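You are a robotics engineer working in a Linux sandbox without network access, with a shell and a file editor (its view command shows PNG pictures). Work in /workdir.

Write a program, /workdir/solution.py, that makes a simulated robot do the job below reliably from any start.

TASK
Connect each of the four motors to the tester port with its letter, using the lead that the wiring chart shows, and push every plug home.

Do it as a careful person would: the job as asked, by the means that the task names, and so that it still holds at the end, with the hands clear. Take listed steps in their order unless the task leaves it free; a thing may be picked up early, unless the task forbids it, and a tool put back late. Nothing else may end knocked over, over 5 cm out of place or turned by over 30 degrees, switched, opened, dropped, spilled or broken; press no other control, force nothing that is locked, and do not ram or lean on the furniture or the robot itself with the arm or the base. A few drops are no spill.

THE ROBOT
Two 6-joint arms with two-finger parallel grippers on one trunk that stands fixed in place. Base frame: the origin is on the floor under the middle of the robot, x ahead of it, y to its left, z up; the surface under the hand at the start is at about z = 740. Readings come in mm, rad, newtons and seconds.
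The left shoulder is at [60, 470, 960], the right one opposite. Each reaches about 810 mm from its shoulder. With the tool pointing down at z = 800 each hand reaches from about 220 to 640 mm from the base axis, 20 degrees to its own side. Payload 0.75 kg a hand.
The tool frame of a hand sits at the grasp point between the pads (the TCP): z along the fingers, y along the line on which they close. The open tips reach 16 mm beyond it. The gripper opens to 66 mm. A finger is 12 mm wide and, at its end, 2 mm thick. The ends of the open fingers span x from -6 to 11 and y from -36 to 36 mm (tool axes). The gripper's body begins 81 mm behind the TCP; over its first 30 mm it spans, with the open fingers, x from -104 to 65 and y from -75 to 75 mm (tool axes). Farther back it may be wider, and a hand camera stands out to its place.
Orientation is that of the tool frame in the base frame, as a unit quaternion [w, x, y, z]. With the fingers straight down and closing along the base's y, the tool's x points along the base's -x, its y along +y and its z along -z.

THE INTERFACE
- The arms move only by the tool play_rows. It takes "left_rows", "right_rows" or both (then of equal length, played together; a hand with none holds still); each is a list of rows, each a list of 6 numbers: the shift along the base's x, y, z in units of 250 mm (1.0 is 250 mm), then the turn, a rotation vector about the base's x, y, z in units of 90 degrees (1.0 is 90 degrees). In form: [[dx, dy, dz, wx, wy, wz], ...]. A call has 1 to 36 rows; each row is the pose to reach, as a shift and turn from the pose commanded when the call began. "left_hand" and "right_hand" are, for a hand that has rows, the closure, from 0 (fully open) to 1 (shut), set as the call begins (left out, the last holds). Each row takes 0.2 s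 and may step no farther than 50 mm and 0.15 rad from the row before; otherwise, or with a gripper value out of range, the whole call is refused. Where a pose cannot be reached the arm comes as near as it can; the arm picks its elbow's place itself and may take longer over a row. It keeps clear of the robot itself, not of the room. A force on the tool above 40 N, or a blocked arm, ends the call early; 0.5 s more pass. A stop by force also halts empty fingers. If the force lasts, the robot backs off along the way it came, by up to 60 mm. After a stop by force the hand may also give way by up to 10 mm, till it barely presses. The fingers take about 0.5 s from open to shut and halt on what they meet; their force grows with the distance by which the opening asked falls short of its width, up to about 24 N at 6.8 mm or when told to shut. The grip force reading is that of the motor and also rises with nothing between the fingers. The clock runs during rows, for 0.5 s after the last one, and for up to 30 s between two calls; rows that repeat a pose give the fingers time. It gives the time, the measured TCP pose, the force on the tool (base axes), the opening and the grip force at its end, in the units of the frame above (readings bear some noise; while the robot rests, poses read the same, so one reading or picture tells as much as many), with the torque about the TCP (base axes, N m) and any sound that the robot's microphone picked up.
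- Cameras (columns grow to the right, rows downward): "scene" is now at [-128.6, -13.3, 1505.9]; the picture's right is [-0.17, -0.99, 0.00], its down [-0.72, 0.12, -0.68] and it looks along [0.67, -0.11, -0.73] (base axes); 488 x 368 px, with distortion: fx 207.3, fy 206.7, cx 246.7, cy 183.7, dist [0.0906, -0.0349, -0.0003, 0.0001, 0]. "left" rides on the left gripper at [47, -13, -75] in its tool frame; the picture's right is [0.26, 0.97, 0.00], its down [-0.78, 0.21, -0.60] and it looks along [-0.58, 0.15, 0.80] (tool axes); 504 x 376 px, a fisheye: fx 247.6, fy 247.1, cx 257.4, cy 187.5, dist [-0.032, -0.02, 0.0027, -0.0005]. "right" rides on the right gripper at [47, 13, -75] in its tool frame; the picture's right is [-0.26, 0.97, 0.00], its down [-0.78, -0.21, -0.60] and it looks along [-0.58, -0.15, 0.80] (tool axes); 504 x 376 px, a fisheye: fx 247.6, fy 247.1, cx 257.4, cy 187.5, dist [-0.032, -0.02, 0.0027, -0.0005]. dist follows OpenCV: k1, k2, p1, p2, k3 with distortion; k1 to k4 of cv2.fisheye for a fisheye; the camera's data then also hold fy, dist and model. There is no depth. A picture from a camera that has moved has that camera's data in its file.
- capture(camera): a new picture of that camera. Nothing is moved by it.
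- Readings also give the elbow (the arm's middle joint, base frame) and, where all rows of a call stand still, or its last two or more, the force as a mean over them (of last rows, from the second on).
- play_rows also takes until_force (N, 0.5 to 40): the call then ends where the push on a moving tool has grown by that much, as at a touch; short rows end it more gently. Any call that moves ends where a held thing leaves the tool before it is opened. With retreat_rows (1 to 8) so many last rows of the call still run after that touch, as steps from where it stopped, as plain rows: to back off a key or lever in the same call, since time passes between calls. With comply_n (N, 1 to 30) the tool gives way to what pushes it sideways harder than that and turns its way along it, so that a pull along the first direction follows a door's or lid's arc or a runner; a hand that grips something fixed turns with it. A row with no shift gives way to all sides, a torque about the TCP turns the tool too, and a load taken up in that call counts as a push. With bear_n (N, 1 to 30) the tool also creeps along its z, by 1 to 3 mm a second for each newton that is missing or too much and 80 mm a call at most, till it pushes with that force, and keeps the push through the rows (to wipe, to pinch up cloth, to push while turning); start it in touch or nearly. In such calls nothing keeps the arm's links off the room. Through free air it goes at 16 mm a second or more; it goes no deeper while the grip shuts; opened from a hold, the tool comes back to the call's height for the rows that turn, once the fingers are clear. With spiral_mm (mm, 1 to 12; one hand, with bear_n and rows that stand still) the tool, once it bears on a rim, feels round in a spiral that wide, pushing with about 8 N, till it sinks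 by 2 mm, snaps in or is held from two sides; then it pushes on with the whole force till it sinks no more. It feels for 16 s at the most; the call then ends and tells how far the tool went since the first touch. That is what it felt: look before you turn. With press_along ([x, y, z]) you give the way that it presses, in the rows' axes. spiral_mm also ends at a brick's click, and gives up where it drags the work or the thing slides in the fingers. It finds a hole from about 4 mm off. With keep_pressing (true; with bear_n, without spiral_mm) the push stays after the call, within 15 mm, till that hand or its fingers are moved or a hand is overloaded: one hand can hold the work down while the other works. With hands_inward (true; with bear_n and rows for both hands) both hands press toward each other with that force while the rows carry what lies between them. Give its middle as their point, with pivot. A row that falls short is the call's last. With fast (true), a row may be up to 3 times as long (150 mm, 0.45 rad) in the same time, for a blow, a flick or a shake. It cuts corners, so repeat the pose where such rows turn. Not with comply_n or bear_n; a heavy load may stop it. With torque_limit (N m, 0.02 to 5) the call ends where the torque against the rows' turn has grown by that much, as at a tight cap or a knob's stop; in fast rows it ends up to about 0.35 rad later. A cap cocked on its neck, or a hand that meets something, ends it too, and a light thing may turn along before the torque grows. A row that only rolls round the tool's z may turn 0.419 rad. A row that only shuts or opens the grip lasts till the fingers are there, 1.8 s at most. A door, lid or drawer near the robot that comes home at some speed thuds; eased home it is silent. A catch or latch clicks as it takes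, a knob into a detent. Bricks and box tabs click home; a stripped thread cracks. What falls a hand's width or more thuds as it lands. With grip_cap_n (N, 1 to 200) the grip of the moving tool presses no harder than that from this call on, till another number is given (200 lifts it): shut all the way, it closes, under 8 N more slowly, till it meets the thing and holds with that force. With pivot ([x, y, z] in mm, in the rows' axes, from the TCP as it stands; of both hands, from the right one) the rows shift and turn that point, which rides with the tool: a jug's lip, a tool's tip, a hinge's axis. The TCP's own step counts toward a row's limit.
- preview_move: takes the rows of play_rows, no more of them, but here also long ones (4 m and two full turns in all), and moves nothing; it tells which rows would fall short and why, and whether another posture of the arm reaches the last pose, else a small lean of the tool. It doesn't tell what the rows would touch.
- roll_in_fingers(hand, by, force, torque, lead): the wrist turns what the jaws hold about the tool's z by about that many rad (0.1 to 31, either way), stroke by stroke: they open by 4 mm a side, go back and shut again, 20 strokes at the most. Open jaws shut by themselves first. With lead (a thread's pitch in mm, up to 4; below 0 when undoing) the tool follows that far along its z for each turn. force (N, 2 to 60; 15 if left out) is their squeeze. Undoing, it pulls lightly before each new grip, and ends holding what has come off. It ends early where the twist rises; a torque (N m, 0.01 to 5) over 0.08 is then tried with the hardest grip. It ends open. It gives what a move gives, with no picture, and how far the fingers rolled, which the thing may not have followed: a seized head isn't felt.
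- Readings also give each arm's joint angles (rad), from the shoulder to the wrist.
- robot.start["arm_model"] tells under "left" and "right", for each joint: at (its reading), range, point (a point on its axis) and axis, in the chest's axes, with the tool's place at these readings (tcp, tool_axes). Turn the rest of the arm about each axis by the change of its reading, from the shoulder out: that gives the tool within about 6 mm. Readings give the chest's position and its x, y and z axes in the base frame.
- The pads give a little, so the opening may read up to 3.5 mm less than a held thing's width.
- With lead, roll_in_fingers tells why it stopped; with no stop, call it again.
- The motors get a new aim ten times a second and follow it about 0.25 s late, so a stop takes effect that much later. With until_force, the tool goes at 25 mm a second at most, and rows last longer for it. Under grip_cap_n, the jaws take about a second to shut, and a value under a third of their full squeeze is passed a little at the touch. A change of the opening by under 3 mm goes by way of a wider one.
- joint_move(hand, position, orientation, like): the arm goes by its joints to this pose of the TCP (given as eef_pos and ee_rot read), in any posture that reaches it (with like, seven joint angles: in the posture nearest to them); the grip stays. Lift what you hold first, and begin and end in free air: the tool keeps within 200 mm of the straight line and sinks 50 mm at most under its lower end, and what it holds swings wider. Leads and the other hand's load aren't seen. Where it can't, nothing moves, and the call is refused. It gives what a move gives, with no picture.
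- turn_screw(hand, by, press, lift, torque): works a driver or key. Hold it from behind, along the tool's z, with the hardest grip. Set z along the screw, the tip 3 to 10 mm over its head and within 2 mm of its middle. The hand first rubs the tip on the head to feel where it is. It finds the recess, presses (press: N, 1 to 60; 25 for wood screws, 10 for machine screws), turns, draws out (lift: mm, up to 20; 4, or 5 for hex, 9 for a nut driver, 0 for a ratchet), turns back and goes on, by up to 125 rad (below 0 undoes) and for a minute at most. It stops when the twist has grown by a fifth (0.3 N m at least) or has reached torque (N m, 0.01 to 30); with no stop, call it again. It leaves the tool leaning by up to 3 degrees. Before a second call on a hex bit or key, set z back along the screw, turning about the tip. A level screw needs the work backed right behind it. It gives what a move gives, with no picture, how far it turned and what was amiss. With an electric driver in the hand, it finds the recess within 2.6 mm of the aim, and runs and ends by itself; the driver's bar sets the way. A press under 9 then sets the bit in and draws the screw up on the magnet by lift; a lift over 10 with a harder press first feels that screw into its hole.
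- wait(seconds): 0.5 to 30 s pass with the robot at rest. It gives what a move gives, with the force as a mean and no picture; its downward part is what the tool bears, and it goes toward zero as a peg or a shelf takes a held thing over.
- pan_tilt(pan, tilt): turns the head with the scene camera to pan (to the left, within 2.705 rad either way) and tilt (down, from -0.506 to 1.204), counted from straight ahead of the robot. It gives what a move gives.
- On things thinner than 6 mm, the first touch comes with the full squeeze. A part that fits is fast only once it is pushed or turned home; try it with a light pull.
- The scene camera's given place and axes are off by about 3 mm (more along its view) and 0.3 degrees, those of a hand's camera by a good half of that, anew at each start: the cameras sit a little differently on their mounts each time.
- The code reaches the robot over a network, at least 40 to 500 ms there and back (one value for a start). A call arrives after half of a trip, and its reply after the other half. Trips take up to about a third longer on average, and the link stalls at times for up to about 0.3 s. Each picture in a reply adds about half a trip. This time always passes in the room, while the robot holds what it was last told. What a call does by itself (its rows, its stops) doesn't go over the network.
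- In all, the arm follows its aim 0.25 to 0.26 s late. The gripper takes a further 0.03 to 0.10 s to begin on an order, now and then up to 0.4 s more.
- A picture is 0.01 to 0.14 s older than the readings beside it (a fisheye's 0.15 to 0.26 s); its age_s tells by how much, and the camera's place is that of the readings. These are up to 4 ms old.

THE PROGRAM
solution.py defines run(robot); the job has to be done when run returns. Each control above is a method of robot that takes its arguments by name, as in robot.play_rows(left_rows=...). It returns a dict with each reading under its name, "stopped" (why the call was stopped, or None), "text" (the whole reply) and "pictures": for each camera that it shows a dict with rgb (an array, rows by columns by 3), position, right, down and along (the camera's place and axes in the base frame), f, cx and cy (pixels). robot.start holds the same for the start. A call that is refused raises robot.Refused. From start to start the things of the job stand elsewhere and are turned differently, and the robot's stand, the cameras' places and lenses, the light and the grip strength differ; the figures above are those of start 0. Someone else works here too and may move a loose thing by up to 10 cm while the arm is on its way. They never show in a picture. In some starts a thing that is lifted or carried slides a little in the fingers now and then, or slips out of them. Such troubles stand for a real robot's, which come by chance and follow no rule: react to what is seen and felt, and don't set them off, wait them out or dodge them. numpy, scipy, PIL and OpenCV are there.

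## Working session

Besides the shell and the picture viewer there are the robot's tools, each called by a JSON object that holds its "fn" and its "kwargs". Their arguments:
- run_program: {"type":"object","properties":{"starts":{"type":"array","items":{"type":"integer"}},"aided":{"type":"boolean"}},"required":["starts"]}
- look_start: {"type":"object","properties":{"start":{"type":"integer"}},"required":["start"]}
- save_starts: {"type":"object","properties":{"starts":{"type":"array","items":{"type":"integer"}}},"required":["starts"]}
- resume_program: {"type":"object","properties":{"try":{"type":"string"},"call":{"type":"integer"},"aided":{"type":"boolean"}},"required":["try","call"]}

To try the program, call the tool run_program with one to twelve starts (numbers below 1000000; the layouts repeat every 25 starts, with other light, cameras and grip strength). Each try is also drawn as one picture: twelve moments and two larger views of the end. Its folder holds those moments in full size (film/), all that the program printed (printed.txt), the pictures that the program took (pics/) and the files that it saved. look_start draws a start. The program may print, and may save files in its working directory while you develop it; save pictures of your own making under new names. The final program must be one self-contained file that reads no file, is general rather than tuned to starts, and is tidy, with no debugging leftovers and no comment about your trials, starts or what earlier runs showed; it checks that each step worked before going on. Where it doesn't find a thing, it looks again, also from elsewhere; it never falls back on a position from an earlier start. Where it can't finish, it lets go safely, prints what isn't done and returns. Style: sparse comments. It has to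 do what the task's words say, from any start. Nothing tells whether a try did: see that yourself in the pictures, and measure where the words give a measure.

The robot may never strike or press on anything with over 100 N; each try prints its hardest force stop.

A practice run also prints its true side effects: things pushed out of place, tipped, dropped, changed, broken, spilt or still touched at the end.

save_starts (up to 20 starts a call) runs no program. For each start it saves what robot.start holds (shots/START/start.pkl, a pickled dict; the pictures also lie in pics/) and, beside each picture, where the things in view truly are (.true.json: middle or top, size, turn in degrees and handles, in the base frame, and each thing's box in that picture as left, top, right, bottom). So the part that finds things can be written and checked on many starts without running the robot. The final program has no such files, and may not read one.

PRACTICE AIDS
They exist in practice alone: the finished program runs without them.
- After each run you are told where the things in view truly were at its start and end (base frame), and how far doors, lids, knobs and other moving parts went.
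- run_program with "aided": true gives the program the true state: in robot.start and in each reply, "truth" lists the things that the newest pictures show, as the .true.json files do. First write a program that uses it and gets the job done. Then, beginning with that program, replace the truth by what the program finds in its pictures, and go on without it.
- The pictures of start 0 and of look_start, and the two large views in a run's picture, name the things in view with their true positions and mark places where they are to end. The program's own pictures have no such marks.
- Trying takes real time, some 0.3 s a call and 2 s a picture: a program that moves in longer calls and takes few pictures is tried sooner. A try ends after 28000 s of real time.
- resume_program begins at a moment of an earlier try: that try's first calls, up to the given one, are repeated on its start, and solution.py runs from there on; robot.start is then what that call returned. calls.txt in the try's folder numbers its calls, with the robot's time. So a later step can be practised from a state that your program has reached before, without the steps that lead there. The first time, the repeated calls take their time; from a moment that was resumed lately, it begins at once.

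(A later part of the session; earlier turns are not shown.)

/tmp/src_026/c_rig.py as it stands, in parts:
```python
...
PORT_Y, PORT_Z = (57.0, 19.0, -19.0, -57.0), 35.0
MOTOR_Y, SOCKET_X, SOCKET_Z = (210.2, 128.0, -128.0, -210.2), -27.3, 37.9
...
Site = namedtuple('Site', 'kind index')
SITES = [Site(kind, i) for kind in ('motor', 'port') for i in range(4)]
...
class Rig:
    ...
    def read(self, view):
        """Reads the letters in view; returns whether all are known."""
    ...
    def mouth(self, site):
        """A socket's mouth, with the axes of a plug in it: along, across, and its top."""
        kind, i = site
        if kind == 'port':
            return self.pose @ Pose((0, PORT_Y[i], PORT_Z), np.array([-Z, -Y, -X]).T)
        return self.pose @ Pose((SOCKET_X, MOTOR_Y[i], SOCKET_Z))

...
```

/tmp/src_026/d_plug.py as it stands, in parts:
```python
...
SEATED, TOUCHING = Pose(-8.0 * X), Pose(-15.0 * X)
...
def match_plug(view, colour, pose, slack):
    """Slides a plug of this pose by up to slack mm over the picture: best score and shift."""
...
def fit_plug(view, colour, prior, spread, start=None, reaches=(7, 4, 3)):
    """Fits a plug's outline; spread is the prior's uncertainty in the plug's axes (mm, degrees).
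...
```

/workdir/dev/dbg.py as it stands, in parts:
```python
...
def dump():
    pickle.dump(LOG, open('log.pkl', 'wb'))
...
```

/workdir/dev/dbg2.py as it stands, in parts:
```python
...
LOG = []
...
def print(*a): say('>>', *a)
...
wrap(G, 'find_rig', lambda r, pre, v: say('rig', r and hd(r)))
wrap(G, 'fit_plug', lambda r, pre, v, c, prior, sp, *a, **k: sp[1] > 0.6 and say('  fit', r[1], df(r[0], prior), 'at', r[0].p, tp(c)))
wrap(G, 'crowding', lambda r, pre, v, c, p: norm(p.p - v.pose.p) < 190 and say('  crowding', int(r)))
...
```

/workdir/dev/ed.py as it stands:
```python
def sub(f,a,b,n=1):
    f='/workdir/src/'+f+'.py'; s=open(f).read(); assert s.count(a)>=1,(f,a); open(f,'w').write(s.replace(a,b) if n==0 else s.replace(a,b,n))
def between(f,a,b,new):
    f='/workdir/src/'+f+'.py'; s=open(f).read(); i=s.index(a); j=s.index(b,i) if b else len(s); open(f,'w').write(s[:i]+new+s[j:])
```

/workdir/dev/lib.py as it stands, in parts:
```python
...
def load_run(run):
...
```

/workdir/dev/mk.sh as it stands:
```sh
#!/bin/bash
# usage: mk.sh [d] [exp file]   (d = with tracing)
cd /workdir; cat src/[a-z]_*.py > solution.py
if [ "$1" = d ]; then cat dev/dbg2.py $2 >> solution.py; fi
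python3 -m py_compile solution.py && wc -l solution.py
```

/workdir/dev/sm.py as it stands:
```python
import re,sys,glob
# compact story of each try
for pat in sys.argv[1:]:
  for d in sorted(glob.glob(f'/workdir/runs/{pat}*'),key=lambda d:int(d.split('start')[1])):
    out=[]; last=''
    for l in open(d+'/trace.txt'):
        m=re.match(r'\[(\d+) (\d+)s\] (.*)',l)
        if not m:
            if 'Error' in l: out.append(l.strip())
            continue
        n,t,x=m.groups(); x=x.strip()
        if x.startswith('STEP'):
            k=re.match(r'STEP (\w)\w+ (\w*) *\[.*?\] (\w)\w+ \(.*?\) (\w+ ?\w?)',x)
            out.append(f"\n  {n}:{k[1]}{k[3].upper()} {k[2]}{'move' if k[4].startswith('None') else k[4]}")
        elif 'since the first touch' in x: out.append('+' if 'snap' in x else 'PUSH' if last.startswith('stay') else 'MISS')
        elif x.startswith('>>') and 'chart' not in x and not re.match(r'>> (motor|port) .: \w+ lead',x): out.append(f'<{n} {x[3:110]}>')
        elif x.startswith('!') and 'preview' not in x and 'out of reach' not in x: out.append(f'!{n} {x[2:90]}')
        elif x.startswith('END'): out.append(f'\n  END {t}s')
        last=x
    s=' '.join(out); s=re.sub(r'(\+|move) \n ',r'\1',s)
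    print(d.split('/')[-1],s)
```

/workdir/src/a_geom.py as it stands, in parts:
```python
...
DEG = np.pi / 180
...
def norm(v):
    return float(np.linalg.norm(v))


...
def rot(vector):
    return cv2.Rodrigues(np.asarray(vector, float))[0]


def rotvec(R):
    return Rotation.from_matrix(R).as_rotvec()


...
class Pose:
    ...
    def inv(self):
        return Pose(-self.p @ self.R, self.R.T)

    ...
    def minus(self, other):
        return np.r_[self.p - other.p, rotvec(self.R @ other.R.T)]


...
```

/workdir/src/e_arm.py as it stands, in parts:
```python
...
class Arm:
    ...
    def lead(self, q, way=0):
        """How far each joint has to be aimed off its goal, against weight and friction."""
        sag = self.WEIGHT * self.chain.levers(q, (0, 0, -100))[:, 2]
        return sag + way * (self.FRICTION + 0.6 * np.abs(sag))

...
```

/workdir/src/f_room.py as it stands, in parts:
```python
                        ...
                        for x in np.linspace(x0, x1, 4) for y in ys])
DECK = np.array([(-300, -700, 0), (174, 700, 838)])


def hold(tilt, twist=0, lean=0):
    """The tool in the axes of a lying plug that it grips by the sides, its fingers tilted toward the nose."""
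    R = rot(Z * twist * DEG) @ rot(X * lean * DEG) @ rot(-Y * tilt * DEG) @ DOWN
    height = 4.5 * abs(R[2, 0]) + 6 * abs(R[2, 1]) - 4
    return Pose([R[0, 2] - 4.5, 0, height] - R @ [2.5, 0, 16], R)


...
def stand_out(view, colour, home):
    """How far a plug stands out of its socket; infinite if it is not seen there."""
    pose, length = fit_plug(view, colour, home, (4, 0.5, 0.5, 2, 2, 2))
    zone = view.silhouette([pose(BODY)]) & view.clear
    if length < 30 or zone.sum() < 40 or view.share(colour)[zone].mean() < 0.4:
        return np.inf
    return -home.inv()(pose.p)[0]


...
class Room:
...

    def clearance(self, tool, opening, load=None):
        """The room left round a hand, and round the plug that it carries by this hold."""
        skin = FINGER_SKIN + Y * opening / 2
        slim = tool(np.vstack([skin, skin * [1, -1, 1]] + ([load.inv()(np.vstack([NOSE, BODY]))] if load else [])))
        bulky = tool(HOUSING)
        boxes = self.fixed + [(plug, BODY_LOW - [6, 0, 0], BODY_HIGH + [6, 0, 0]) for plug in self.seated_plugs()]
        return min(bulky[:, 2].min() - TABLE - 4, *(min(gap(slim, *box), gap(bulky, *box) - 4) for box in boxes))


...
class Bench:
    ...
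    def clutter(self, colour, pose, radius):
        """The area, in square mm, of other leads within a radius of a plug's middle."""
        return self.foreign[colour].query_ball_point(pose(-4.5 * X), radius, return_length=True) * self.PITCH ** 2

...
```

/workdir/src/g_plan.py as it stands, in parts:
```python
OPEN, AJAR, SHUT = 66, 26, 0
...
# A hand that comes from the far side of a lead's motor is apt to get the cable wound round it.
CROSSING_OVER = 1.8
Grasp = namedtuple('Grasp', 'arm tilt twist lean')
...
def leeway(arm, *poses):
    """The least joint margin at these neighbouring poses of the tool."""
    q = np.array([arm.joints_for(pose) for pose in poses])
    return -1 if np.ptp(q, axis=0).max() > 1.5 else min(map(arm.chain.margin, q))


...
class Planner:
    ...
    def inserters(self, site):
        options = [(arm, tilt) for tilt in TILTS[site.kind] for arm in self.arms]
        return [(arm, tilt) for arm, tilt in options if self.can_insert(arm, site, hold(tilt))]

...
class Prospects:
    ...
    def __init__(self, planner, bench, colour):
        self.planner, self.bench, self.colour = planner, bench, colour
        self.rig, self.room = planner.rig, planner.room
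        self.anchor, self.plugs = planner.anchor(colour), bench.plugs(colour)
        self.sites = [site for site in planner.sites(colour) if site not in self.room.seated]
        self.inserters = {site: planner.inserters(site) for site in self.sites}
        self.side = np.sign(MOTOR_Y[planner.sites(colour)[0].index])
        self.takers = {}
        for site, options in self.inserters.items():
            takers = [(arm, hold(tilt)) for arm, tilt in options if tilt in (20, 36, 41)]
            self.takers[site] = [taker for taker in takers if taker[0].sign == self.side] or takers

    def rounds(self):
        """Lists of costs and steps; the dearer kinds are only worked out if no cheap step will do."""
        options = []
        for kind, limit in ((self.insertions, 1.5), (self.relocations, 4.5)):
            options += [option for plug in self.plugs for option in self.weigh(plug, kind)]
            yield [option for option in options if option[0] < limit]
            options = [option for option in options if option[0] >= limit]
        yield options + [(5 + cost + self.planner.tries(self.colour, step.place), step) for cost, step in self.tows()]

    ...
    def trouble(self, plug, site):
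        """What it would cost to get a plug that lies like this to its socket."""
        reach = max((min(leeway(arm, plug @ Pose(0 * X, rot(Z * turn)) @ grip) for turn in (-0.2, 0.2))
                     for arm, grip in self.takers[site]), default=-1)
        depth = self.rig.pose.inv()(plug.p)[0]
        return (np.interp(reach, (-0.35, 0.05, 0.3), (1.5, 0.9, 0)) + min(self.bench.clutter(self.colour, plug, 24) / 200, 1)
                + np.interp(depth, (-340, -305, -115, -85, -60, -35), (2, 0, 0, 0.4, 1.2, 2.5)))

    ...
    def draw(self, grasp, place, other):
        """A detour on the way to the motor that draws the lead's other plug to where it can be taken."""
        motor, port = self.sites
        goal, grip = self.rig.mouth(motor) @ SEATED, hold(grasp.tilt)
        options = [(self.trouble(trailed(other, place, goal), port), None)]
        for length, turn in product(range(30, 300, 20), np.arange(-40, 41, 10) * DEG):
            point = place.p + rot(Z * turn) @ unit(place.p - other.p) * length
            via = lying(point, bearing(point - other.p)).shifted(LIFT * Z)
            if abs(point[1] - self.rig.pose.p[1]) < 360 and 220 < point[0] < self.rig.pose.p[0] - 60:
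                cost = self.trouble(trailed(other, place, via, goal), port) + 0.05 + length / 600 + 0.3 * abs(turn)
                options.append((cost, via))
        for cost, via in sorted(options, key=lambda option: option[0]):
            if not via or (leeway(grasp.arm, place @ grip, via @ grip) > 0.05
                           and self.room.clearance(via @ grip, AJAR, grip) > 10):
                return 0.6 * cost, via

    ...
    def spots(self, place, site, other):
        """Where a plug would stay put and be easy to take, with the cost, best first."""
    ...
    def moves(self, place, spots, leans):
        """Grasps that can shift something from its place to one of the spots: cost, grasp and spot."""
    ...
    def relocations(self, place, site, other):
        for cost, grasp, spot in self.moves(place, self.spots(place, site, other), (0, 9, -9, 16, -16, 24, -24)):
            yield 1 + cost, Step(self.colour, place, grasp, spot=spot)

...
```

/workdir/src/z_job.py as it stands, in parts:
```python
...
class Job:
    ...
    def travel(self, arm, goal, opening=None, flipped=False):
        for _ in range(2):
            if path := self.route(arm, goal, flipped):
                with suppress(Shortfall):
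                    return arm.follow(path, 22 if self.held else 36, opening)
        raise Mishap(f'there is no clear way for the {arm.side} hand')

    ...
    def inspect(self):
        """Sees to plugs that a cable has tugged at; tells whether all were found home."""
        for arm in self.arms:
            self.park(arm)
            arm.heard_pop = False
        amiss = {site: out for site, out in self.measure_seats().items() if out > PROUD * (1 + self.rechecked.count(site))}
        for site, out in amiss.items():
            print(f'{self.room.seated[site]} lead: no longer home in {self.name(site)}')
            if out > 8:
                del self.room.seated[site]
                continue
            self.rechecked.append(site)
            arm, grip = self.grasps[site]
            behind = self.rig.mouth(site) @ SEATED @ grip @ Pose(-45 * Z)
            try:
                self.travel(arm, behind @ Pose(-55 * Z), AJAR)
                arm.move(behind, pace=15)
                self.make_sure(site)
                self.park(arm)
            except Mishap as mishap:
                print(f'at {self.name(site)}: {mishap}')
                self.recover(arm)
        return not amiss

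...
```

View /tmp/c.png

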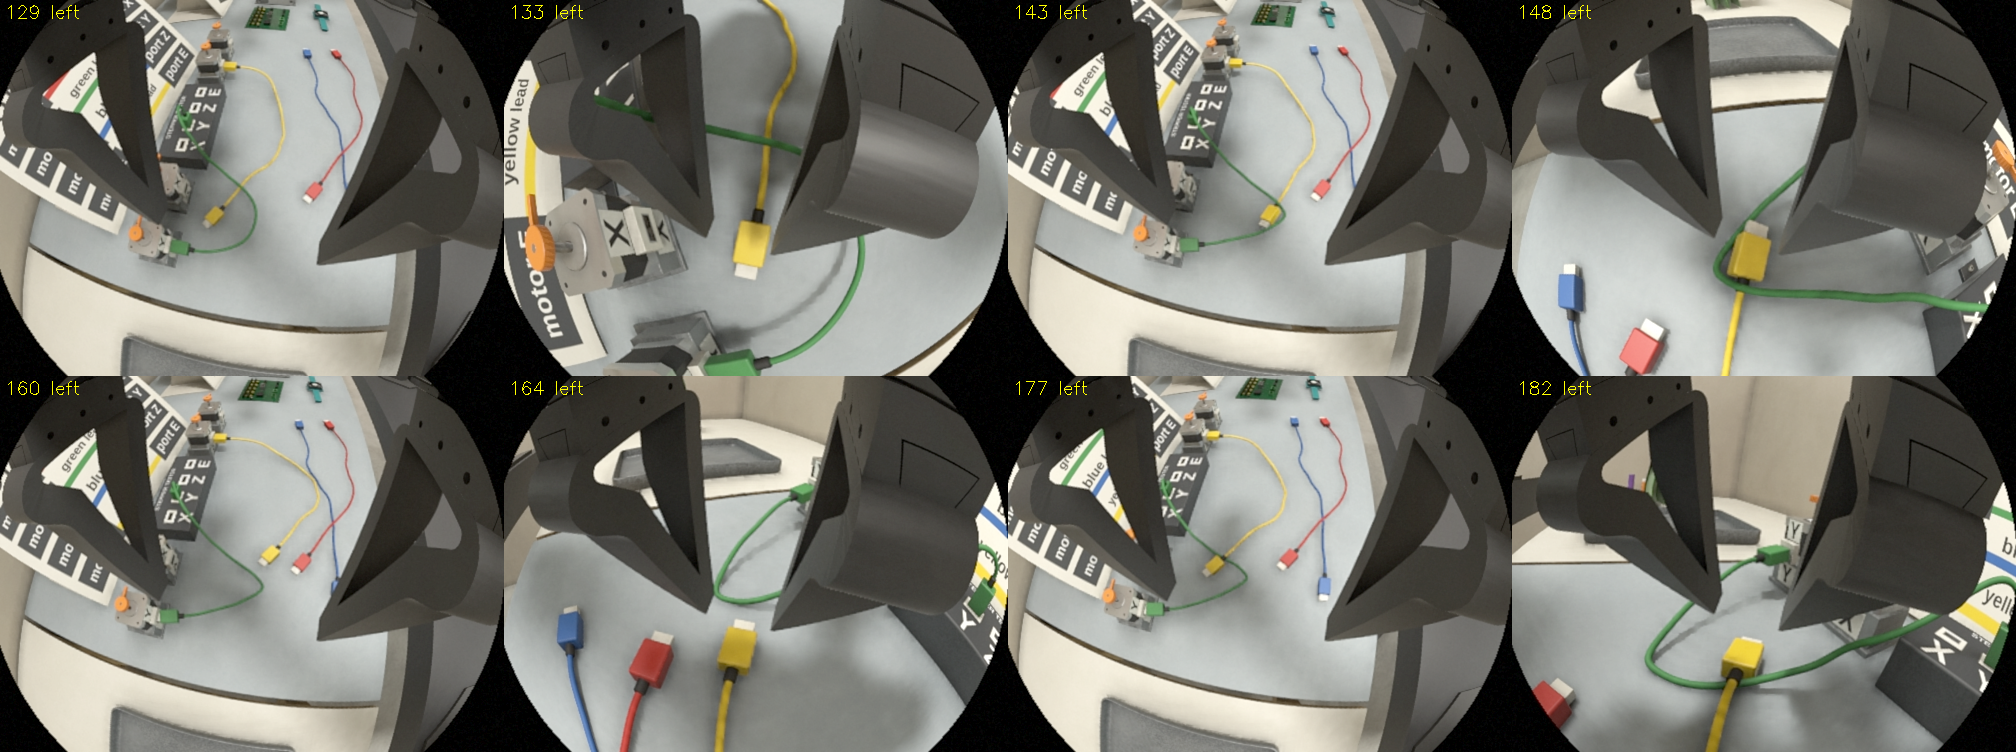

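```bash
cd /workdir; cat > dev/t57.py <<'E'
exec(open('/workdir/dev/lib.py').read())
import re
rows=[]
for f in sorted(sum([glob.glob(f'/workdir/runs/{p}_*/trace.txt') for p in sys.argv[1:]],[])):
    run=f.split('/')[-2]; LOG,views,S,rig=load_run(run)
    for l in open(f):
        m=re.match(r'\[(\d+) .*out (\w+) \[(.*?)\] (\S+)',l)
        if not m: continue
        v=views[int(m[1])]; p=np.array(m[3].split(),float)
        site=min(SITES,key=lambda s:norm((rig.mouth(s)@SEATED).p-p)); home=rig.mouth(site)@SEATED
        pose,L=fit_plug(v,m[2],home,(4,2,1,2,4,9)); x=(home.inv()@pose).minus(Pose((0,0,0))); x[3:]/=DEG
        rows.append((run,int(m[1]),site,float(m[4]),L,x,norm(v.pose.p-p)))
pickle.dump([(r[0],r[1],tuple(r[2]),*r[3:]) for r in rows],open('/tmp/rows.pkl','wb'))
for kind in ('motor','port'):
  for near in (True,False):
    R=[r for r in rows if r[2].kind==kind and r[3]<99 and (r[6]<150)==near]; A=np.array([[r[3],*r[5]] for r in R])
    print(kind,near,len(R),'inf',sum(r[2].kind==kind and r[3]>99 and (r[6]<150)==near for r in rows)); print(np.percentile(A,[2,16,50,84,98],axis=0).round(1))
for r in rows:
    if r[3]<99 and (abs(r[5][5])>5 or abs(r[5][4])>7 or r[3]>1.5): print(r[0],r[1],r[2].kind,r[2].index,r[3],r[4],r[5].round(1))
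E
python3 dev/t57.py 033 036 042
```

```text
motor True 84 inf 0
[[-1.1 -2.3 -0.7 -0.  -1.9 -1.7 -0.9]
 [-0.8 -1.  -0.5  0.6 -0.9  0.4 -0.5]
 [-0.5 -0.2 -0.1  1.   0.   1.4 -0. ]
 [ 0.5  0.3  0.2  1.5  1.   2.4  0.4]
 [ 1.2  0.6  0.6  2.1  1.9  5.   1.9]]
motor False 90 inf 16
[[ -1.7  -3.7  -2.7  -1.   -1.5  -3.  -12.2]
 [ -1.3  -0.2  -0.5  -0.5  -0.6  -0.5  -1.5]
 [ -1.    1.    0.   -0.2   0.2   0.6   0.5]
 [ -0.2   1.7   0.5   0.4   1.6   1.5   1.8]
 [  4.4   2.2   2.9   1.1   3.8   3.   17.7]]
port True 77 inf 0
[[-0.9 -1.4 -0.6 -0.3 -2.2 -0.8 -1.3]
 [-0.7 -0.8 -0.2 -0.1 -1.   1.1 -0.4]
 [-0.3 -0.1  0.   0.4 -0.   2.5 -0. ]
 [ 0.3  0.4  0.3  0.7  1.4  3.9  0.5]
 [ 1.2  0.9  0.5  1.   2.   5.7  1.7]]
port False 80 inf 20
[[-1.5 -1.1 -0.8 -1.  -3.3  0.2 -7.9]
 [-0.3 -0.4 -0.4 -0.8 -1.1  1.4 -1.6]
 [ 0.2  0.   0.5 -0.4  0.5  2.5  1.4]
 [ 0.8  0.5  1.1 -0.2  1.9  4.8  4.6]
 [ 1.3  1.3  1.4  0.2  3.3  7.3  7.8]]
033_start3 326 port 0 0.9 76 [-0.3  1.4 -1.   1.2  8.   4.3]
033_start4 272 port 3 -0.4 53 [ 0.4  0.3 -0.2 -3.9  1.  -6. ]
033_start5 271 port 0 1.3 73 [-0.8  1.2 -0.9  1.1  5.2  5.3]
033_start5 277 port 1 1.0 54 [-0.2  1.3 -0.7 -0.9  8.2  4.7]
036_start10 317 port 1 1.3 67 [-0.3  1.7 -0.9 -0.7  5.8  5.6]
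036_start11 519 motor 2 1.6 79 [-3.7  3.7  1.1  6.3 -1.7 -9. ]
036_start11 525 motor 2 3.1 72 [ -2.4   2.8   0.1   0.1   0.3 -11.4]
036_start11 531 motor 2 0.2 68 [ -1.7   1.8  -0.5  -1.2  -2.7 -15.5]
036_start11 647 motor 1 -0.1 79 [-0.6 -1.7  0.3 -1.5  0.2  5.2]
036_start11 650 motor 2 1.6 79 [-3.6  3.5  1.1  6.3 -2.2 -9.1]
036_start11 650 motor 3 -1.3 65 [  0.6   0.9  -0.5  -0.3   1.2 -10.6]
036_start11 653 motor 2 3.4 76 [ -2.9   2.6   0.5   0.1   0.2 -10.8]
036_start11 656 motor 2 0.1 73 [ -2.1   2.2  -0.4  -0.4  -2.2 -15.1]
036_start11 888 motor 3 -0.2 75 [ 0.   0.6 -0.5  0.7 -0.  -5.1]
036_start11 891 motor 1 2.6 73 [-2.9 -4.6  1.2  0.7  2.9 18.8]
036_start11 897 motor 1 -1.5 78 [-1.2 -4.1 -0.4 -0.6  0.3 23.2]
036_start13 291 port 1 0.9 37 [-0.8 -0.  -0.4  1.7  2.1  7.4]
036_start13 367 port 1 0.8 36 [-0.7  0.2 -0.4  2.3  2.5  9.4]
036_start16 227 port 3 1.3 74 [-1.4  1.  -0.4  1.9  4.8 -6. ]
036_start16 794 motor 3 4.8 74 [-3.7 -0.5 -1.  -0.6 -5.   3.8]
036_start16 800 motor 3 4.4 78 [-3.8 -1.5 -0.7 -3.4 -0.6  3.1]
036_start16 806 motor 3 4.4 73 [-3.5 -0.6 -0.9  2.3 -3.8  2.4]
036_start16 810 motor 3 3.8 78 [-3.4 -1.3 -0.8 -2.  -3.5  4.6]
036_start18 310 port 1 0.8 38 [-0.6  0.5 -0.3  1.8  2.4  5.8]
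036_start18 313 port 3 0.5 60 [ -0.4   1.4  -0.9  -7.8   2.9 -10.6]
036_start3 299 port 0 0.7 74 [-0.2  0.9 -0.8 -0.2  6.1  5.1]
036_start3 305 port 1 0.9 62 [-0.3  1.1 -0.9 -0.1  4.7  5.7]
042_start11 411 motor 0 0.7 62 [-2.1 -2.3 -1.2  2.6 -2.7 17.4]
042_start11 411 port 0 0.4 77 [-0.3  0.2 -0.4 -1.   3.3  6.2]
042_start11 417 port 1 0.7 47 [-0.7  0.3 -0.4  0.1  3.3  8.4]
042_start15 316 port 3 1.6 55 [-1.6  0.6 -0.4  1.6  4.3 -4.7]
042_start15 322 port 3 0.5 49 [ -0.3   1.4  -1.   -2.8   3.4 -15.2]
042_start19 250 port 2 1.7 79 [-1.6 -0.3 -0.1 -0.5 -1.2  0.5]
```

```bash
cd /workdir; cat > dev/t58.py <<'E'
exec(open('/workdir/dev/lib.py').read())
rows=pickle.load(open('/tmp/rows.pkl','rb')); last=None
for run,n,site,out,L,x,d in rows:
    if out<99 and abs(x[5])>5.5:
        if run!=last: LOG,views,S,rig=load_run(run); last=run
        site=Site(*site); home=rig.mouth(site)@SEATED; v=views[n]
        c={'motor':['green','red','yellow','blue'],'port':['red','green','blue','yellow']}[site.kind][site.index]
        p0,l0=fit_plug(v,c,home,(4,.5,.5,2,2,2)); p1,l1=fit_plug(v,c,home,(4,2,1,2,4,9))
        print(run,n,site.kind,site.index,'out',out,'yaw',x[5].round(1),'tight',l0,'loose',l1,'match',round(match_plug(v,c,p0,0)[0],2),round(match_plug(v,c,p1,0)[0],2))
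E
python3 dev/t58.py
```

```text
033_start4 272 port 3 out -0.4 yaw -6.0 tight 52 loose 53 match 0.78 0.78
036_start10 317 port 1 out 1.3 yaw 5.6 tight 60 loose 67 match 0.89 0.89
036_start11 519 motor 2 out 1.6 yaw -9.0 tight 68 loose 79 match 0.89 0.89
036_start11 525 motor 2 out 3.1 yaw -11.4 tight 72 loose 72 match 0.9 0.91
036_start11 531 motor 2 out 0.2 yaw -15.5 tight 66 loose 68 match 0.88 0.87
036_start11 650 motor 2 out 1.6 yaw -9.1 tight 70 loose 79 match 0.87 0.88
036_start11 650 motor 3 out -1.3 yaw -10.6 tight 63 loose 65 match 0.92 0.92
036_start11 653 motor 2 out 3.4 yaw -10.8 tight 77 loose 76 match 0.89 0.9
036_start11 656 motor 2 out 0.1 yaw -15.1 tight 71 loose 73 match 0.88 0.87
036_start11 891 motor 1 out 2.6 yaw 18.8 tight 30 loose 73 match 0.82 0.91
036_start11 897 motor 1 out -1.5 yaw 23.2 tight 50 loose 78 match 0.87 0.88
036_start13 291 port 1 out 0.9 yaw 7.4 tight 37 loose 37 match 0.62 0.63
036_start13 367 port 1 out 0.8 yaw 9.4 tight 33 loose 36 match 0.61 0.62
036_start16 227 port 3 out 1.3 yaw -6.0 tight 72 loose 74 match 0.74 0.75
036_start18 310 port 1 out 0.8 yaw 5.8 tight 39 loose 38 match 0.7 0.71
036_start18 313 port 3 out 0.5 yaw -10.6 tight 60 loose 60 match 0.82 0.8
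036_start3 305 port 1 out 0.9 yaw 5.7 tight 63 loose 62 match 0.91 0.91
042_start11 411 motor 0 out 0.7 yaw 17.4 tight 61 loose 62 match 0.89 0.89
042_start11 411 port 0 out 0.4 yaw 6.2 tight 77 loose 77 match 0.84 0.84
042_start11 417 port 1 out 0.7 yaw 8.4 tight 44 loose 47 match 0.78 0.79
042_start15 322 port 3 out 0.5 yaw -15.2 tight 39 loose 49 match 0.8 0.79
```

```bash
cd /workdir; awk -F'[][ ]' '$2>=81 && $2<=100' runs/042_start15/trace.txt | grep -v "fix " | cut -c1-170; echo; awk -F'[][ ]' '$2>=146 && $2<=174' runs/042_start15/trace.txt | cut -c1-210;  echo; awk -F'[][ ]' '$2>=300 && $2<=328' runs/042_start16/trace.txt | cut -c1-210; echo; grep -h -B1 "since the first" runs/042*/trace.txt | grep approach | sed -E 's/.*approach (\[[^]]*\]).*/\1/' | tr '\n' ' '
```

```text
[81 144s]   bench green [(0.91, [416, -62, 746, -64])] []
[82 144s] STEP green  [416, -62, 746, -64] left (36, 0, 0) port Y None
[84 153s]   tips False [-1.4  1.4  0.4]
[84 153s]   fit 69 [-0.6  0.1  0.2 -0.5  0.6  0.8] at [417.8 -59.6 746.2] []
[84 153s]   crowding 0
[86 157s]   approach [0.9] [ 0.7 -0.6  1.1] F [-3.6  5.7  2.9]
[87 159s]   stay {'opening': 0} opening 15.8 moved [ 1.3 -0.8  0.8]
[91 168s]   fit 75 [ -0.4  -0.5   0.    1.8 -11.2   2.1] at [514.3  13.1 826.8] []
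[91 168s] >> green lead: the plug has shifted too far in the fingers
[95 179s]   stay {'opening': 26} opening 25.8 moved [ 0.1  1.2 -2.7]
[99 184s]   bench green [(0.94, [412, -68, 746, -90])] []
[100 184s] STEP green  [412, -68, 746, -90] left (41, 0, 0) port Y None

[147 273s]   fix right 9 [ 0.1  2.9 -0.9  0.3 -0.   0.2]
[147 273s]   fit 65 [ 0.7 -0.2  2.1 -1.  -1.6 -2.1] at [ 460.9 -131.5  804.6] []
[149 275s]   fix right 5 [-0.1  0.2  0.2  0.  -0.  -0. ]
[149 275s]   fit 72 [ 0.2  0.1 -0.1  1.4 -1.2  0.5] at [ 487.1 -133.4  779. ] []
[157 283s]   approach [0.5, 0.5, 0.9, 0.3] [-0.3  0.2  0.2] F [-3.6 -3.7  1.8]
[158 300s]   ! play_rows ['the right tool went since the first touch: [1.1, -1.2, -0.5]']
[158 300s]   stay {'bear_n': 15, 'spiral_mm': 4} opening 15.8 moved [ 3.1  2.2 -2. ]
[161 304s]   fix right 8 [ 0.3  0.3  0.2  0.  -0.   0. ]
[161 304s]   fit 64 [-1.  -0.   1.  -2.2 -3.2  0.1] at [ 461.2 -134.8  803.9] []
[163 306s]   fix right 6 [-0.3 -0.3 -0.5 -0.   0.  -0.1]
[163 306s]   fit 65 [-0.1  0.2 -0.1  1.   0.9  0.7] at [ 487.6 -134.1  778.7] []
[169 312s]   approach [1.3, 0.4, 0.0] [-0.4  0.   0. ] F [-3.8 -4.5  2.7]
[170 317s]   ! play_rows ['the right tool went since the first touch: [7.2, -0.7, 0.6]', 'heard: snap', 'stopped in row 3 (right hand): it sank and bears again, or is held from two sides; the commanded pose is 
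[170 317s]   stay {'bear_n': 15, 'spiral_mm': 6} opening 15.8 moved [ 9.7  0.7 -0.1]
[171 319s]   stay {'opening': 26} opening 25.8 moved [0.  0.1 0.1]
[174 321s]   fix right 9 [ 0.6 -0.   0.4 -0.  -0.   0.1]
[174 321s]   out yellow [ 503. -134.  778.] -0.0 []

[301 518s]   fix left 1 [ 2.3  1.7  1.6  0.2 -0.3  0.2]
[301 518s]   fit 71 [-0.4  0.2  0.2  1.  -2.7  0.2] at [516.   18.2 826. ] []
[303 519s]   fix left 1 [-2.6 -1.2 -2.3  0.3  0.1 -0.3]
[303 519s]   fit 74 [ 0.   0.  -0.   0.2 -0.1  0.3] at [535.7  15.1 795.6] []
[309 524s]   approach [0.4, 0.6, 0.2] [-0.1  0.2 -0.1] F [-4.1  6.6  2.7]
[310 542s]   ! play_rows ['the left tool went since the first touch: [2.2, -0.8, -0.2]']
[310 542s]   stay {'bear_n': 15, 'spiral_mm': 4} opening 15.8 moved [ 2.7 -3.9 -5. ]
[313 544s]   fix left 3 [ 3.6 -0.1  2.2 -0.8 -0.1  0.2]
[313 544s]   fit 72 [-0.3 -0.1  0.3 -0.4 -0.6  0.2] at [514.6  17.9 825.1] []
[315 546s]   fix left 1 [-2.3 -0.4 -3.3  0.3  0.2 -0.2]
[315 546s]   fit 71 [-0.1  0.1 -0.  -0.4 -0.5  0.4] at [536.4  17.9 794. ] []
[323 553s]   approach [0.4, 0.4, 0.5, 0.2] [-0.2 -0.   0.2] F [-4.6  6.5  2.2]
[324 559s]   ! play_rows ['the left tool went since the first touch: [-0.3, 1.1, -6.7]', 'heard: snap', 'stopped in row 3 (left hand): it sank and bears again, or is held from two sides; the commanded pose is n
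[324 559s]   stay {'bear_n': 15, 'spiral_mm': 6} opening 15.8 moved [ -0.2  -0.1 -13.6]
[325 560s]   stay {'opening': 26} opening 25.7 moved [0.  0.  0.1]
[328 563s]   fix left 6 [ 2.9  0.7  2.8 -0.5 -0.2  0.4]
[328 563s]   out blue [538.  19. 783.] -0.5 []

[0.6, 0.7, 0.4, 0.4, 0.3] [0.9, 0.9, 0.4] [0.9, 0.8, 0.6, 0.4] [0.8, 0.4, 0.7, 0.1] [1.5, 1.5, 0.8, 0.6, 0.6, 0.3] [1.2, 0.3] [0.8, 0.5, 1.0, 0.9, 0.7, 0.3] [0.7, 0.1] [1.4, 1.2, 1.3, 1.0, 1.9, 1.1, 1.0, 0.2] [1.2, 0.4, 0.3] [0.5, 0.5, 0.9, 0.3] [1.3, 0.4, 0.0] [1.6, 0.2] [1.0, 0.1] [1.1, 0.5, 0.1] [0.5, 0.8, 0.8, 0.3] [1.3, 0.4, 0.4] [1.0, 0.9, 0.1] [0.4, 0.4, 0.6, 0.7, 0.3] [0.7, 1.0, 0.4] [2.5, 0.1] [0.7, 0.7, 0.5, 0.2] [0.8, 0.1] [0.9, 0.3] [0.4, 0.6, 0.2] [0.4, 0.4, 0.5, 0.2] [0.9, 0.3] [0.7, 0.2] [0.6, 0.7, 0.1] [0.6, 0.2] [1.8, 0.7, 0.6, 0.1] [0.7, 0.7, 0.3] [0.7, 0.2] [0.7, 0.6, 0.5, 0.8, 0.2] 
```

```bash
cd /workdir; python3 - <<'E'
exec(open('dev/ed.py').read())
sub('f_room','''    """How far a plug stands out of its socket; infinite if it is not seen there."""''','''    """How far a plug stands out of its socket, as it also does when askew; infinite if it is not seen there."""''')
sub('f_room',"""    return -home.inv()(pose.p)[0]
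""","""    askew, length = fit_plug(view, colour, home, (4, 2, 1, 2, 4, 9))
    _, pitch, yaw = np.abs(rotvec(home.R.T @ askew.R)) / DEG
    return -home.inv()(pose.p)[0] + 0.25 * max(yaw - 5, pitch - 7, 0) * (length > 55)
""")
sub('f_room',"""    def clearance(self, tool""","""    def enclosure(self, point):
        \"\"\"How surely, from 0 to 1, a point on the mat lies within the loop of a finished lead.\"\"\"
        x, y, _ = self.rig.pose.inv()(point)
        inside = -np.inf
        for colour in set(self.seated.values()):
            ends = [(MOTOR_Y if kind == 'motor' else PORT_Y)[i] for (kind, i), lead in self.seated.items() if lead == colour]
            if len(ends) == 2:
                depth = np.sqrt(max(SLACK ** 2 - np.ptp(ends) ** 2, 0)) / 2
                inside = max(inside, min(x + depth, y - min(ends), max(ends) - y))
        return np.interp(inside, (-30, 0), (0, 1))

    def clearance(self, tool""")
sub('f_room',"DECK = np.array([(-300, -700, 0), (174, 700, 838)])\n","DECK = np.array([(-300, -700, 0), (174, 700, 838)])\nSLACK = 330\n")
sub('g_plan',"CROSSING_OVER = 1.8","CROSSING_OVER = 0.5")
between('g_plan',"        self.takers = {}\n","    def rounds","""        self.takers = {site: [(arm, hold(tilt)) for arm, tilt in self.inserters[site] if tilt in (20, 36, 41)]
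                       for site in self.sites}

""")
between('g_plan',"        reach = max((min(leeway","        depth = self.rig","""        reach = min((np.interp(min(leeway(arm, plug @ Pose(0 * X, rot(Z * turn)) @ grip) for turn in (-0.2, 0.2)),
                               (-0.35, 0.05, 0.3), (1.5, 0.9, 0)) + CROSSING_OVER * (arm.sign != self.side)
                     for arm, grip in self.takers[site]), default=1.5)
""")
sub('g_plan',"""        return (np.interp(reach, (-0.35, 0.05, 0.3), (1.5, 0.9, 0)) + min(self.bench.clutter(self.colour, plug, 24) / 200, 1)
""","""        return (reach + min(self.bench.clutter(self.colour, plug, 24) / 200, 1) + 1.5 * self.room.enclosure(plug.p)
""")
sub('g_plan',"""        for length, turn in product(range(30, 300, 20), np.arange(-40, 41, 10) * DEG):
""","""        lengths = range(30, 300, 20) if self.room.enclosure(place.p) < 0.7 else []
        for length, turn in product(lengths, np.arange(-40, 41, 10) * DEG):
""")
sub('g_plan',"""        for cost, grasp, spot in self.moves(place, self.spots(place, site, other), (0, 9, -9, 16, -16, 24, -24)):
            yield 1 + cost, Step""","""        \"\"\"Carrying a plug out of a finished lead's loop would tug at that, so towing is preferred there.\"\"\"
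        shifts = sum(step.colour == self.colour and not step.site for step in self.planner.history)
        for cost, grasp, spot in self.moves(place, self.spots(place, site, other), (0, 9, -9, 16, -16, 24, -24)):
            yield 1 + cost + 0.2 * shifts + 5 * (self.room.enclosure(place.p) > 0.7), Step""")
sub('z_job',"self.travel(arm, behind @ Pose(-55 * Z), AJAR)","self.travel(arm, behind @ Pose(-55 * Z), AJAR + 7)")
s=open('dev/dbg2.py').read()
s=s.replace("sp[1] > 0.6 and say","sp[1] > 0.6 and sp[5] != 9 and say"); open('dev/dbg2.py','w').write(s)
E
dev/mk.sh d
```

```text
1814 solution.py
```

{"fn": "run_program", "kwargs": {"starts": [11,1,0,6,7,12]}}

```text
start 11: the program ran to its end; ended at 2068 s after 1052 calls; force stops 1, the hardest at 40 N; side effects: none; picture: runs/043_start11/film.png
truly, at the start (base frame, mm): blue motor lead middle [311.0, 38.0, 743.0]; blue motor plug middle [282.0, 227.0, 746.0], turned 1.0 degrees; blue motor plug middle [352.0, -149.0, 746.0], turned -170.0 degrees; red motor lead middle [269.0, 18.0, 744.0]; red motor plug middle [338.0, 191.0, 746.0], turned -34.0 degrees; red motor plug middle [283.0, -164.0, 746.0], turned -157.0 degrees; yellow motor lead middle [454.0, 52.0, 743.0]; yellow motor plug middle [473.0, 242.0, 746.0], turned -2.0 degrees; yellow motor plug middle [436.0, -139.0, 746.0], turned 175.0 degrees; green motor lead middle [442.0, 114.0, 744.0]; green motor plug middle [401.0, 301.0, 746.0], turned 6.0 degrees; green motor plug middle [487.0, -72.0, 746.0], turned -171.0 degrees; towel tray middle [440.0, 555.0, 752.0], turned -90.0 degrees; control board middle [455.0, -335.0, 750.0], turned -93.0 degrees; fan bridge middle [305.0, -370.0, 750.0], turned -87.0 degrees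; wiring chart middle [703.0, 81.0, 873.0], turned -95.0 degrees
truly, at the end (base frame, mm): blue motor lead middle [485.0, 7.0, 790.0]; blue motor plug middle [540.0, 71.0, 784.0], turned 90.0 degrees; blue motor plug middle [505.0, -120.0, 779.0], turned -91.0 degrees; red motor lead middle [490.0, 142.0, 782.0]; red motor plug middle [504.0, 218.0, 779.0], turned -90.0 degrees; red motor plug middle [540.0, 147.0, 784.0], turned 90.0 degrees; yellow motor lead middle [480.0, -8.0, 797.0]; yellow motor plug middle [539.0, 33.0, 784.0], turned 89.0 degrees; yellow motor plug middle [504.0, -39.0, 779.0], turned -86.0 degrees; green motor lead middle [398.0, 372.0, 688.0]; green motor plug middle [504.0, 300.0, 778.0], turned 88.0 degrees; fan bridge middle [305.0, -370.0, 750.0], turned -87.0 degrees; control board middle [478.0, -324.0, 750.0], turned -87.0 degrees; towel tray middle [440.0, 555.0, 752.0], turned -90.0 degrees

start 1: the program ran to its end; ended at 780 s after 413 calls; force stops 0; side effects: none; picture: runs/043_start1/film.png
truly, at the start (base frame, mm): blue motor lead middle [407.0, 47.0, 743.0]; blue motor plug middle [458.0, 232.0, 746.0], turned -15.0 degrees; blue motor plug middle [357.0, -138.0, 746.0], turned 164.0 degrees; red motor lead middle [343.0, 130.0, 743.0]; red motor plug middle [349.0, 322.0, 746.0], turned -2.0 degrees; red motor plug middle [337.0, -62.0, 746.0], turned 178.0 degrees; yellow motor lead middle [429.0, 53.0, 744.0]; yellow motor plug middle [391.0, 239.0, 746.0], turned 3.0 degrees; yellow motor plug middle [472.0, -132.0, 746.0], turned -176.0 degrees; green motor lead middle [478.0, 106.0, 743.0]; green motor plug middle [469.0, 297.0, 746.0], turned 6.0 degrees; green motor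 plug middle [484.0, -86.0, 746.0], turned -178.0 degrees; towel tray middle [440.0, 555.0, 752.0], turned -90.0 degrees; fan bridge middle [305.0, -370.0, 750.0], turned -87.0 degrees
truly, at the end (base frame, mm): blue motor lead middle [472.0, -23.0, 808.0]; blue motor plug middle [540.0, 71.0, 784.0], turned 90.0 degrees; blue motor plug middle [505.0, -120.0, 779.0], turned -90.0 degrees; red motor lead middle [459.0, 181.0, 779.0]; red motor plug middle [505.0, 218.0, 779.0], turned -90.0 degrees; red motor plug middle [540.0, 147.0, 784.0], turned 88.0 degrees; yellow motor lead middle [473.0, -6.0, 806.0]; yellow motor plug middle [540.0, 33.0, 784.0], turned 90.0 degrees; yellow motor plug middle [505.0, -38.0, 780.0], turned -89.0 degrees; green motor lead middle [485.0, 207.0, 778.0]; green motor plug middle [505.0, 300.0, 779.0], turned -90.0 degrees; green motor plug middle [540.0, 109.0, 784.0], turned 89.0 degrees; control board middle [455.0, -335.0, 750.0], turned -93.0 degrees; fan bridge middle [305.0, -370.0, 750.0], turned -87.0 degrees; towel tray middle [440.0, 555.0, 752.0], turned -90.0 degrees; wiring chart middle [717.0, 101.0, 873.0], turned -98.0 degrees

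start 0: the program ran to its end; ended at 545 s after 298 calls; force stops 0; side effects: none; picture: runs/043_start0/film.png
truly, at the start (base frame, mm): blue motor lead middle [275.0, 10.0, 743.0]; blue motor plug middle [258.0, 201.0, 746.0], turned 5.0 degrees; blue motor plug middle [292.0, -182.0, 746.0], turned -175.0 degrees; red motor lead middle [359.0, 33.0, 743.0]; red motor plug middle [376.0, 224.0, 746.0], turned -5.0 degrees; red motor plug middle [342.0, -158.0, 746.0], turned 175.0 degrees; yellow motor lead middle [394.0, -132.0, 743.0]; yellow motor plug middle [368.0, 58.0, 746.0], turned 8.0 degrees; yellow motor plug middle [420.0, -322.0, 746.0], turned -172.0 degrees; green motor lead middle [447.0, -46.0, 744.0]; green motor plug middle [499.0, 138.0, 746.0], turned -14.0 degrees; green motor plug middle [382.0, -226.0, 746.0], turned 156.0 degrees; control board middle [455.0, -435.0, 750.0], turned -93.0 degrees; fan bridge middle [305.0, -470.0, 750.0], turned -87.0 degrees; wiring chart middle [720.0, -5.0, 873.0], turned -96.0 degrees; towel tray middle [440.0, 455.0, 752.0], turned -90.0 degrees
truly, at the end (base frame, mm): blue motor lead middle [473.0, -123.0, 797.0]; blue motor plug middle [540.0, -29.0, 784.0], turned 92.0 degrees; blue motor plug middle [505.0, -220.0, 779.0], turned -90.0 degrees; red motor lead middle [455.0, 84.0, 781.0]; red motor plug middle [505.0, 118.0, 779.0], turned -90.0 degrees; red motor plug middle [539.0, 47.0, 784.0], turned 88.0 degrees; yellow motor lead middle [461.0, -106.0, 783.0]; yellow motor plug middle [540.0, -67.0, 784.0], turned 92.0 degrees; yellow motor plug middle [504.0, -139.0, 780.0], turned -85.0 degrees; green motor lead middle [483.0, 106.0, 779.0]; green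 motor plug middle [505.0, 200.0, 778.0], turned -90.0 degrees; green motor plug middle [540.0, 9.0, 784.0], turned 89.0 degrees; control board middle [455.0, -435.0, 750.0], turned -93.0 degrees; towel tray middle [440.0, 455.0, 752.0], turned -90.0 degrees; fan bridge middle [305.0, -470.0, 750.0], turned -87.0 degrees; wiring chart middle [720.0, -5.0, 873.0], turned -96.0 degrees

start 6: the program ran to its end; ended at 1004 s after 471 calls; force stops 0; side effects: none; picture: runs/043_start6/film.png
truly, at the start (base frame, mm): blue motor lead middle [318.0, -53.0, 743.0]; blue motor plug middle [313.0, 139.0, 746.0], turned 2.0 degrees; blue motor plug middle [323.0, -245.0, 746.0], turned -178.0 degrees; red motor lead middle [471.0, -111.0, 743.0]; red motor plug middle [470.0, 81.0, 746.0], turned 1.0 degrees; red motor plug middle [472.0, -303.0, 746.0], turned -179.0 degrees; yellow motor lead middle [449.0, -55.0, 743.0]; yellow motor plug middle [458.0, 136.0, 746.0], turned -6.0 degrees; yellow motor plug middle [441.0, -247.0, 746.0], turned 177.0 degrees; green motor lead middle [490.0, -26.0, 743.0]; green motor plug middle [496.0, 165.0, 746.0], turned -2.0 degrees; green motor plug middle [484.0, -218.0, 746.0], turned 176.0 degrees; control board middle [455.0, -435.0, 750.0], turned -93.0 degrees; fan bridge middle [305.0, -470.0, 750.0], turned -87.0 degrees; towel tray middle [440.0, 455.0, 752.0], turned -90.0 degrees; wiring chart middle [719.0, -26.0, 873.0], turned -81.0 degrees
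truly, at the end (base frame, mm): blue motor lead middle [473.0, -122.0, 797.0]; blue motor plug middle [540.0, -28.0, 784.0], turned 88.0 degrees; blue motor plug middle [505.0, -220.0, 779.0], turned -90.0 degrees; red motor lead middle [460.0, 41.0, 776.0]; red motor plug middle [505.0, 118.0, 779.0], turned -90.0 degrees; red motor plug middle [540.0, 47.0, 784.0], turned 90.0 degrees; yellow motor lead middle [460.0, -104.0, 784.0]; yellow motor plug middle [540.0, -67.0, 784.0], turned 92.0 degrees; yellow motor plug middle [505.0, -138.0, 779.0], turned -89.0 degrees; green motor lead middle [474.0, 114.0, 785.0]; green motor plug middle [505.0, 200.0, 779.0], turned -90.0 degrees; green motor plug middle [540.0, 9.0, 784.0], turned 89.0 degrees; control board middle [455.0, -435.0, 750.0], turned -93.0 degrees; fan bridge middle [305.0, -470.0, 750.0], turned -87.0 degrees; towel tray middle [440.0, 455.0, 752.0], turned -90.0 degrees; wiring chart middle [719.0, -26.0, 873.0], turned -81.0 degrees

start 7: the program ran to its end; ended at 489 s after 269 calls; force stops 0; side effects: none; picture: runs/043_start7/film.png
truly, at the start (base frame, mm): blue motor lead middle [305.0, 2.0, 743.0]; blue motor plug middle [308.0, 194.0, 746.0], turned -1.0 degrees; blue motor plug middle [301.0, -190.0, 746.0], turned 179.0 degrees; red motor lead middle [366.0, 0.0, 743.0]; red motor plug middle [362.0, 193.0, 746.0], turned 1.0 degrees; red motor plug middle [370.0, -191.0, 746.0], turned -179.0 degrees; yellow motor lead middle [404.0, -110.0, 743.0]; yellow motor plug middle [408.0, 82.0, 746.0], turned -1.0 degrees; yellow motor plug middle [400.0, -302.0, 746.0], turned 179.0 degrees; green motor lead middle [475.0, -26.0, 743.0]; green motor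 plug middle [443.0, 163.0, 746.0], turned 10.0 degrees; green motor plug middle [507.0, -216.0, 746.0], turned -170.0 degrees; control board middle [455.0, -485.0, 750.0], turned -93.0 degrees; fan bridge middle [305.0, -520.0, 750.0], turned -87.0 degrees; wiring chart middle [721.0, -60.0, 873.0], turned -74.0 degrees
truly, at the end (base frame, mm): blue motor lead middle [475.0, -173.0, 795.0]; blue motor plug middle [540.0, -79.0, 784.0], turned 90.0 degrees; blue motor plug middle [505.0, -270.0, 779.0], turned -90.0 degrees; red motor lead middle [456.0, 33.0, 779.0]; red motor plug middle [505.0, 68.0, 779.0], turned -90.0 degrees; red motor plug middle [539.0, -3.0, 784.0], turned 90.0 degrees; yellow motor lead middle [464.0, -150.0, 781.0]; yellow motor plug middle [539.0, -117.0, 784.0], turned 90.0 degrees; yellow motor plug middle [505.0, -188.0, 779.0], turned -90.0 degrees; green motor lead middle [484.0, 57.0, 778.0]; green motor plug middle [505.0, 150.0, 779.0], turned -90.0 degrees; green motor plug middle [540.0, -41.0, 784.0], turned 89.0 degrees; towel tray middle [440.0, 405.0, 752.0], turned -90.0 degrees; control board middle [455.0, -485.0, 750.0], turned -93.0 degrees; fan bridge middle [305.0, -520.0, 750.0], turned -87.0 degrees; wiring chart middle [721.0, -60.0, 873.0], turned -74.0 degrees

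start 12: the program ran to its end; ended at 651 s after 351 calls; force stops 0; side effects: none; picture: runs/043_start12/film.png
truly, at the start (base frame, mm): blue motor lead middle [279.0, -7.0, 743.0]; blue motor plug middle [270.0, 184.0, 746.0], turned 5.0 degrees; blue motor plug middle [261.0, -196.0, 746.0], turned 166.0 degrees; red motor lead middle [312.0, -94.0, 743.0]; red motor plug middle [316.0, 98.0, 746.0], turned -1.0 degrees; red motor plug middle [308.0, -285.0, 746.0], turned 179.0 degrees; yellow motor lead middle [398.0, -100.0, 743.0]; yellow motor plug middle [377.0, 89.0, 746.0], turned -1.0 degrees; yellow motor plug middle [417.0, -289.0, 746.0], turned 179.0 degrees; green motor lead middle [412.0, -45.0, 744.0]; green motor plug middle [425.0, 139.0, 746.0], turned 15.0 degrees; green motor plug middle [337.0, -220.0, 746.0], turned 152.0 degrees; towel tray middle [440.0, 405.0, 752.0], turned -90.0 degrees
truly, at the end (base frame, mm): blue motor lead middle [477.0, -173.0, 796.0]; blue motor plug middle [541.0, -79.0, 784.0], turned 89.0 degrees; blue motor plug middle [505.0, -270.0, 779.0], turned -90.0 degrees; red motor lead middle [457.0, 36.0, 791.0]; red motor plug middle [505.0, 68.0, 779.0], turned -90.0 degrees; red motor plug middle [540.0, -2.0, 784.0], turned 89.0 degrees; yellow motor lead middle [467.0, -150.0, 782.0]; yellow motor plug middle [540.0, -117.0, 784.0], turned 89.0 degrees; yellow motor plug middle [505.0, -188.0, 779.0], turned -90.0 degrees; green motor lead middle [485.0, 56.0, 777.0]; green motor plug middle [505.0, 150.0, 779.0], turned -90.0 degrees; green motor plug middle [540.0, -40.0, 784.0], turned 89.0 degrees; control board middle [455.0, -485.0, 750.0], turned -93.0 degrees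; towel tray middle [440.0, 405.0, 752.0], turned -90.0 degrees; fan bridge middle [305.0, -520.0, 750.0], turned -87.0 degrees; wiring chart middle [730.0, -120.0, 873.0], turned -84.0 degrees
```

```bash
cd /workdir; python3 dev/sm.py 043 | sed -E 's/ lead: / /; s/play_rows //' | cut -c1-220 | head -75
```

```text
043_start0 
  30:gR move 46:gL motor Y + 77:gL port Y + 107:yR motor E + 137:yR port E + 167:rL motor X + 193:rL port X + 222:bR motor Z + 252:bR port Z + PUSH 
  END 545s
043_start1 
  34:gL move 56:gL motor Y + 92:gL port Y + 121:yR motor E + 156:yL port E + 184:bR motor Z MISS MISS MISS <240 blue the plug has shifted too far in the fingers> 
  249:bR move 266:bR motor Z MISS + 308:bL port Z + 337:rL motor X + 371:rL port X !378 ['stopped in row 1 (left hand): the held thing left the tool; the commanded po <378 red stopped in row 1 (left hand): the held thing
  385:rL port X + END 780s
043_start6 
  26:gL move 42:gL motor Y + 76:gL port Y MISS MISS MISS MISS <142 green the plug did not go into port Y> 
  151:gL port Y + 194:rL motor X + 231:rR move 245:rL port X + 272:yR motor E MISS + 308:yR port E !320 ['heard: pop'] + <357 red no longer home in motor X> 
  362:rL motor X + 390:bR motor Z + 415:bR port Z + <454 red no longer home in port X> 
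  END 1004s
043_start7 
  26:gL motor Y + 55:gR port Y + 86:yR motor E + 120:yR port E + 147:rL motor X + 179:rL port X + 205:bR motor Z + 234:bR port Z + END 489s
043_start11 
  42:gL motor Y + 68:gL port Y MISS + 119:yR motor E + 146:yL port E !154 ['heard: pop'] + <186 green no longer home in motor Y> 
  191:gL motor Y 
  212:gL motor Y 
  230:gL motor Y 
  246:gL motor Y 
  262:gL move <267 green the fingers closed to 10.8 mm> 
  273:gL motor Y !284 ['heard: pop'] <304 green no longer home in port Y> 
  307:gL motor Y 
  332:gL motor Y 
  374:gL motor Y 
  408:gL move 435:bR motor Z MISS MISS MISS + 509:bL port Z + 543:rL motor X + 571:rL port X + PUSH 
  608:gL motor Y 
  629:gL move 645:gL CABLEmove 659:gL move 673:gL motor Y 
  691:gL motor Y !707 ['heard: thud'] 
  711:gL motor Y <722 green the fingers closed to 0.0 mm> 
  729:gL motor Y <738 green the plug does not sit in the fingers as it should> 
  747:gL motor Y + 796:gR move <807 green the fingers closed to 0.0 mm> 
  814:gR move <820 green it is no longer where it was seen> 
  826:gR move <829 green it cannot be taken as it lies> 
  836:gR move <852 green the right hand fell short of its goal> 
  859:gR move !870 ['stopped in row 8 (right hand): the force on the tool passed its limit at 40  <870 green stopped in row 8 (right hand): the force on the tool passed its limit at 40 N (the readings are> 
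  877:gR move <879 green it cannot be taken as it lies> 
  885:gR move <888 green it is no longer where it was seen> 
  895:gR move <898 green it cannot be taken as it lies> 
  905:gR move <907 green it cannot be taken as it lies> 
  913:gR move <928 green the right hand fell short of its goal> 
  936:gR move <938 green it cannot be taken as it lies> 
  944:gR move <947 green it cannot be taken as it lies> 
  954:gR move <956 green it cannot be taken as it lies> 
  962:gR move <965 green it cannot be taken as it lies> 
  972:gR move <974 green it cannot be taken as it lies> 
  980:gR move <983 green it cannot be taken as it lies> 
  990:gR move <992 green it cannot be taken as it lies> 
  998:gR move <1001 green it cannot be taken as it lies> 
  1008:gR move <1010 green it cannot be taken as it lies> 
  1016:gR move <1040 green the fingers closed to 0.0 mm> 
  1047:gR move <1049 green it cannot be taken as it lies> <1052 stopping: too many tries have failed> <1052 port Y: NOT connected> 
  END 2068s
043_start12 
  30:gL motor Y MISS + 71:gR port Y + 97:yR motor E + 120:yR port E + 152:rL motor X MISS MISS <198 red the plug has shifted too far in the fingers> 
  207:rR move 227:rL motor X + 260:rR port X + 290:bR motor Z + 315:bR port Z + END 651s
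```

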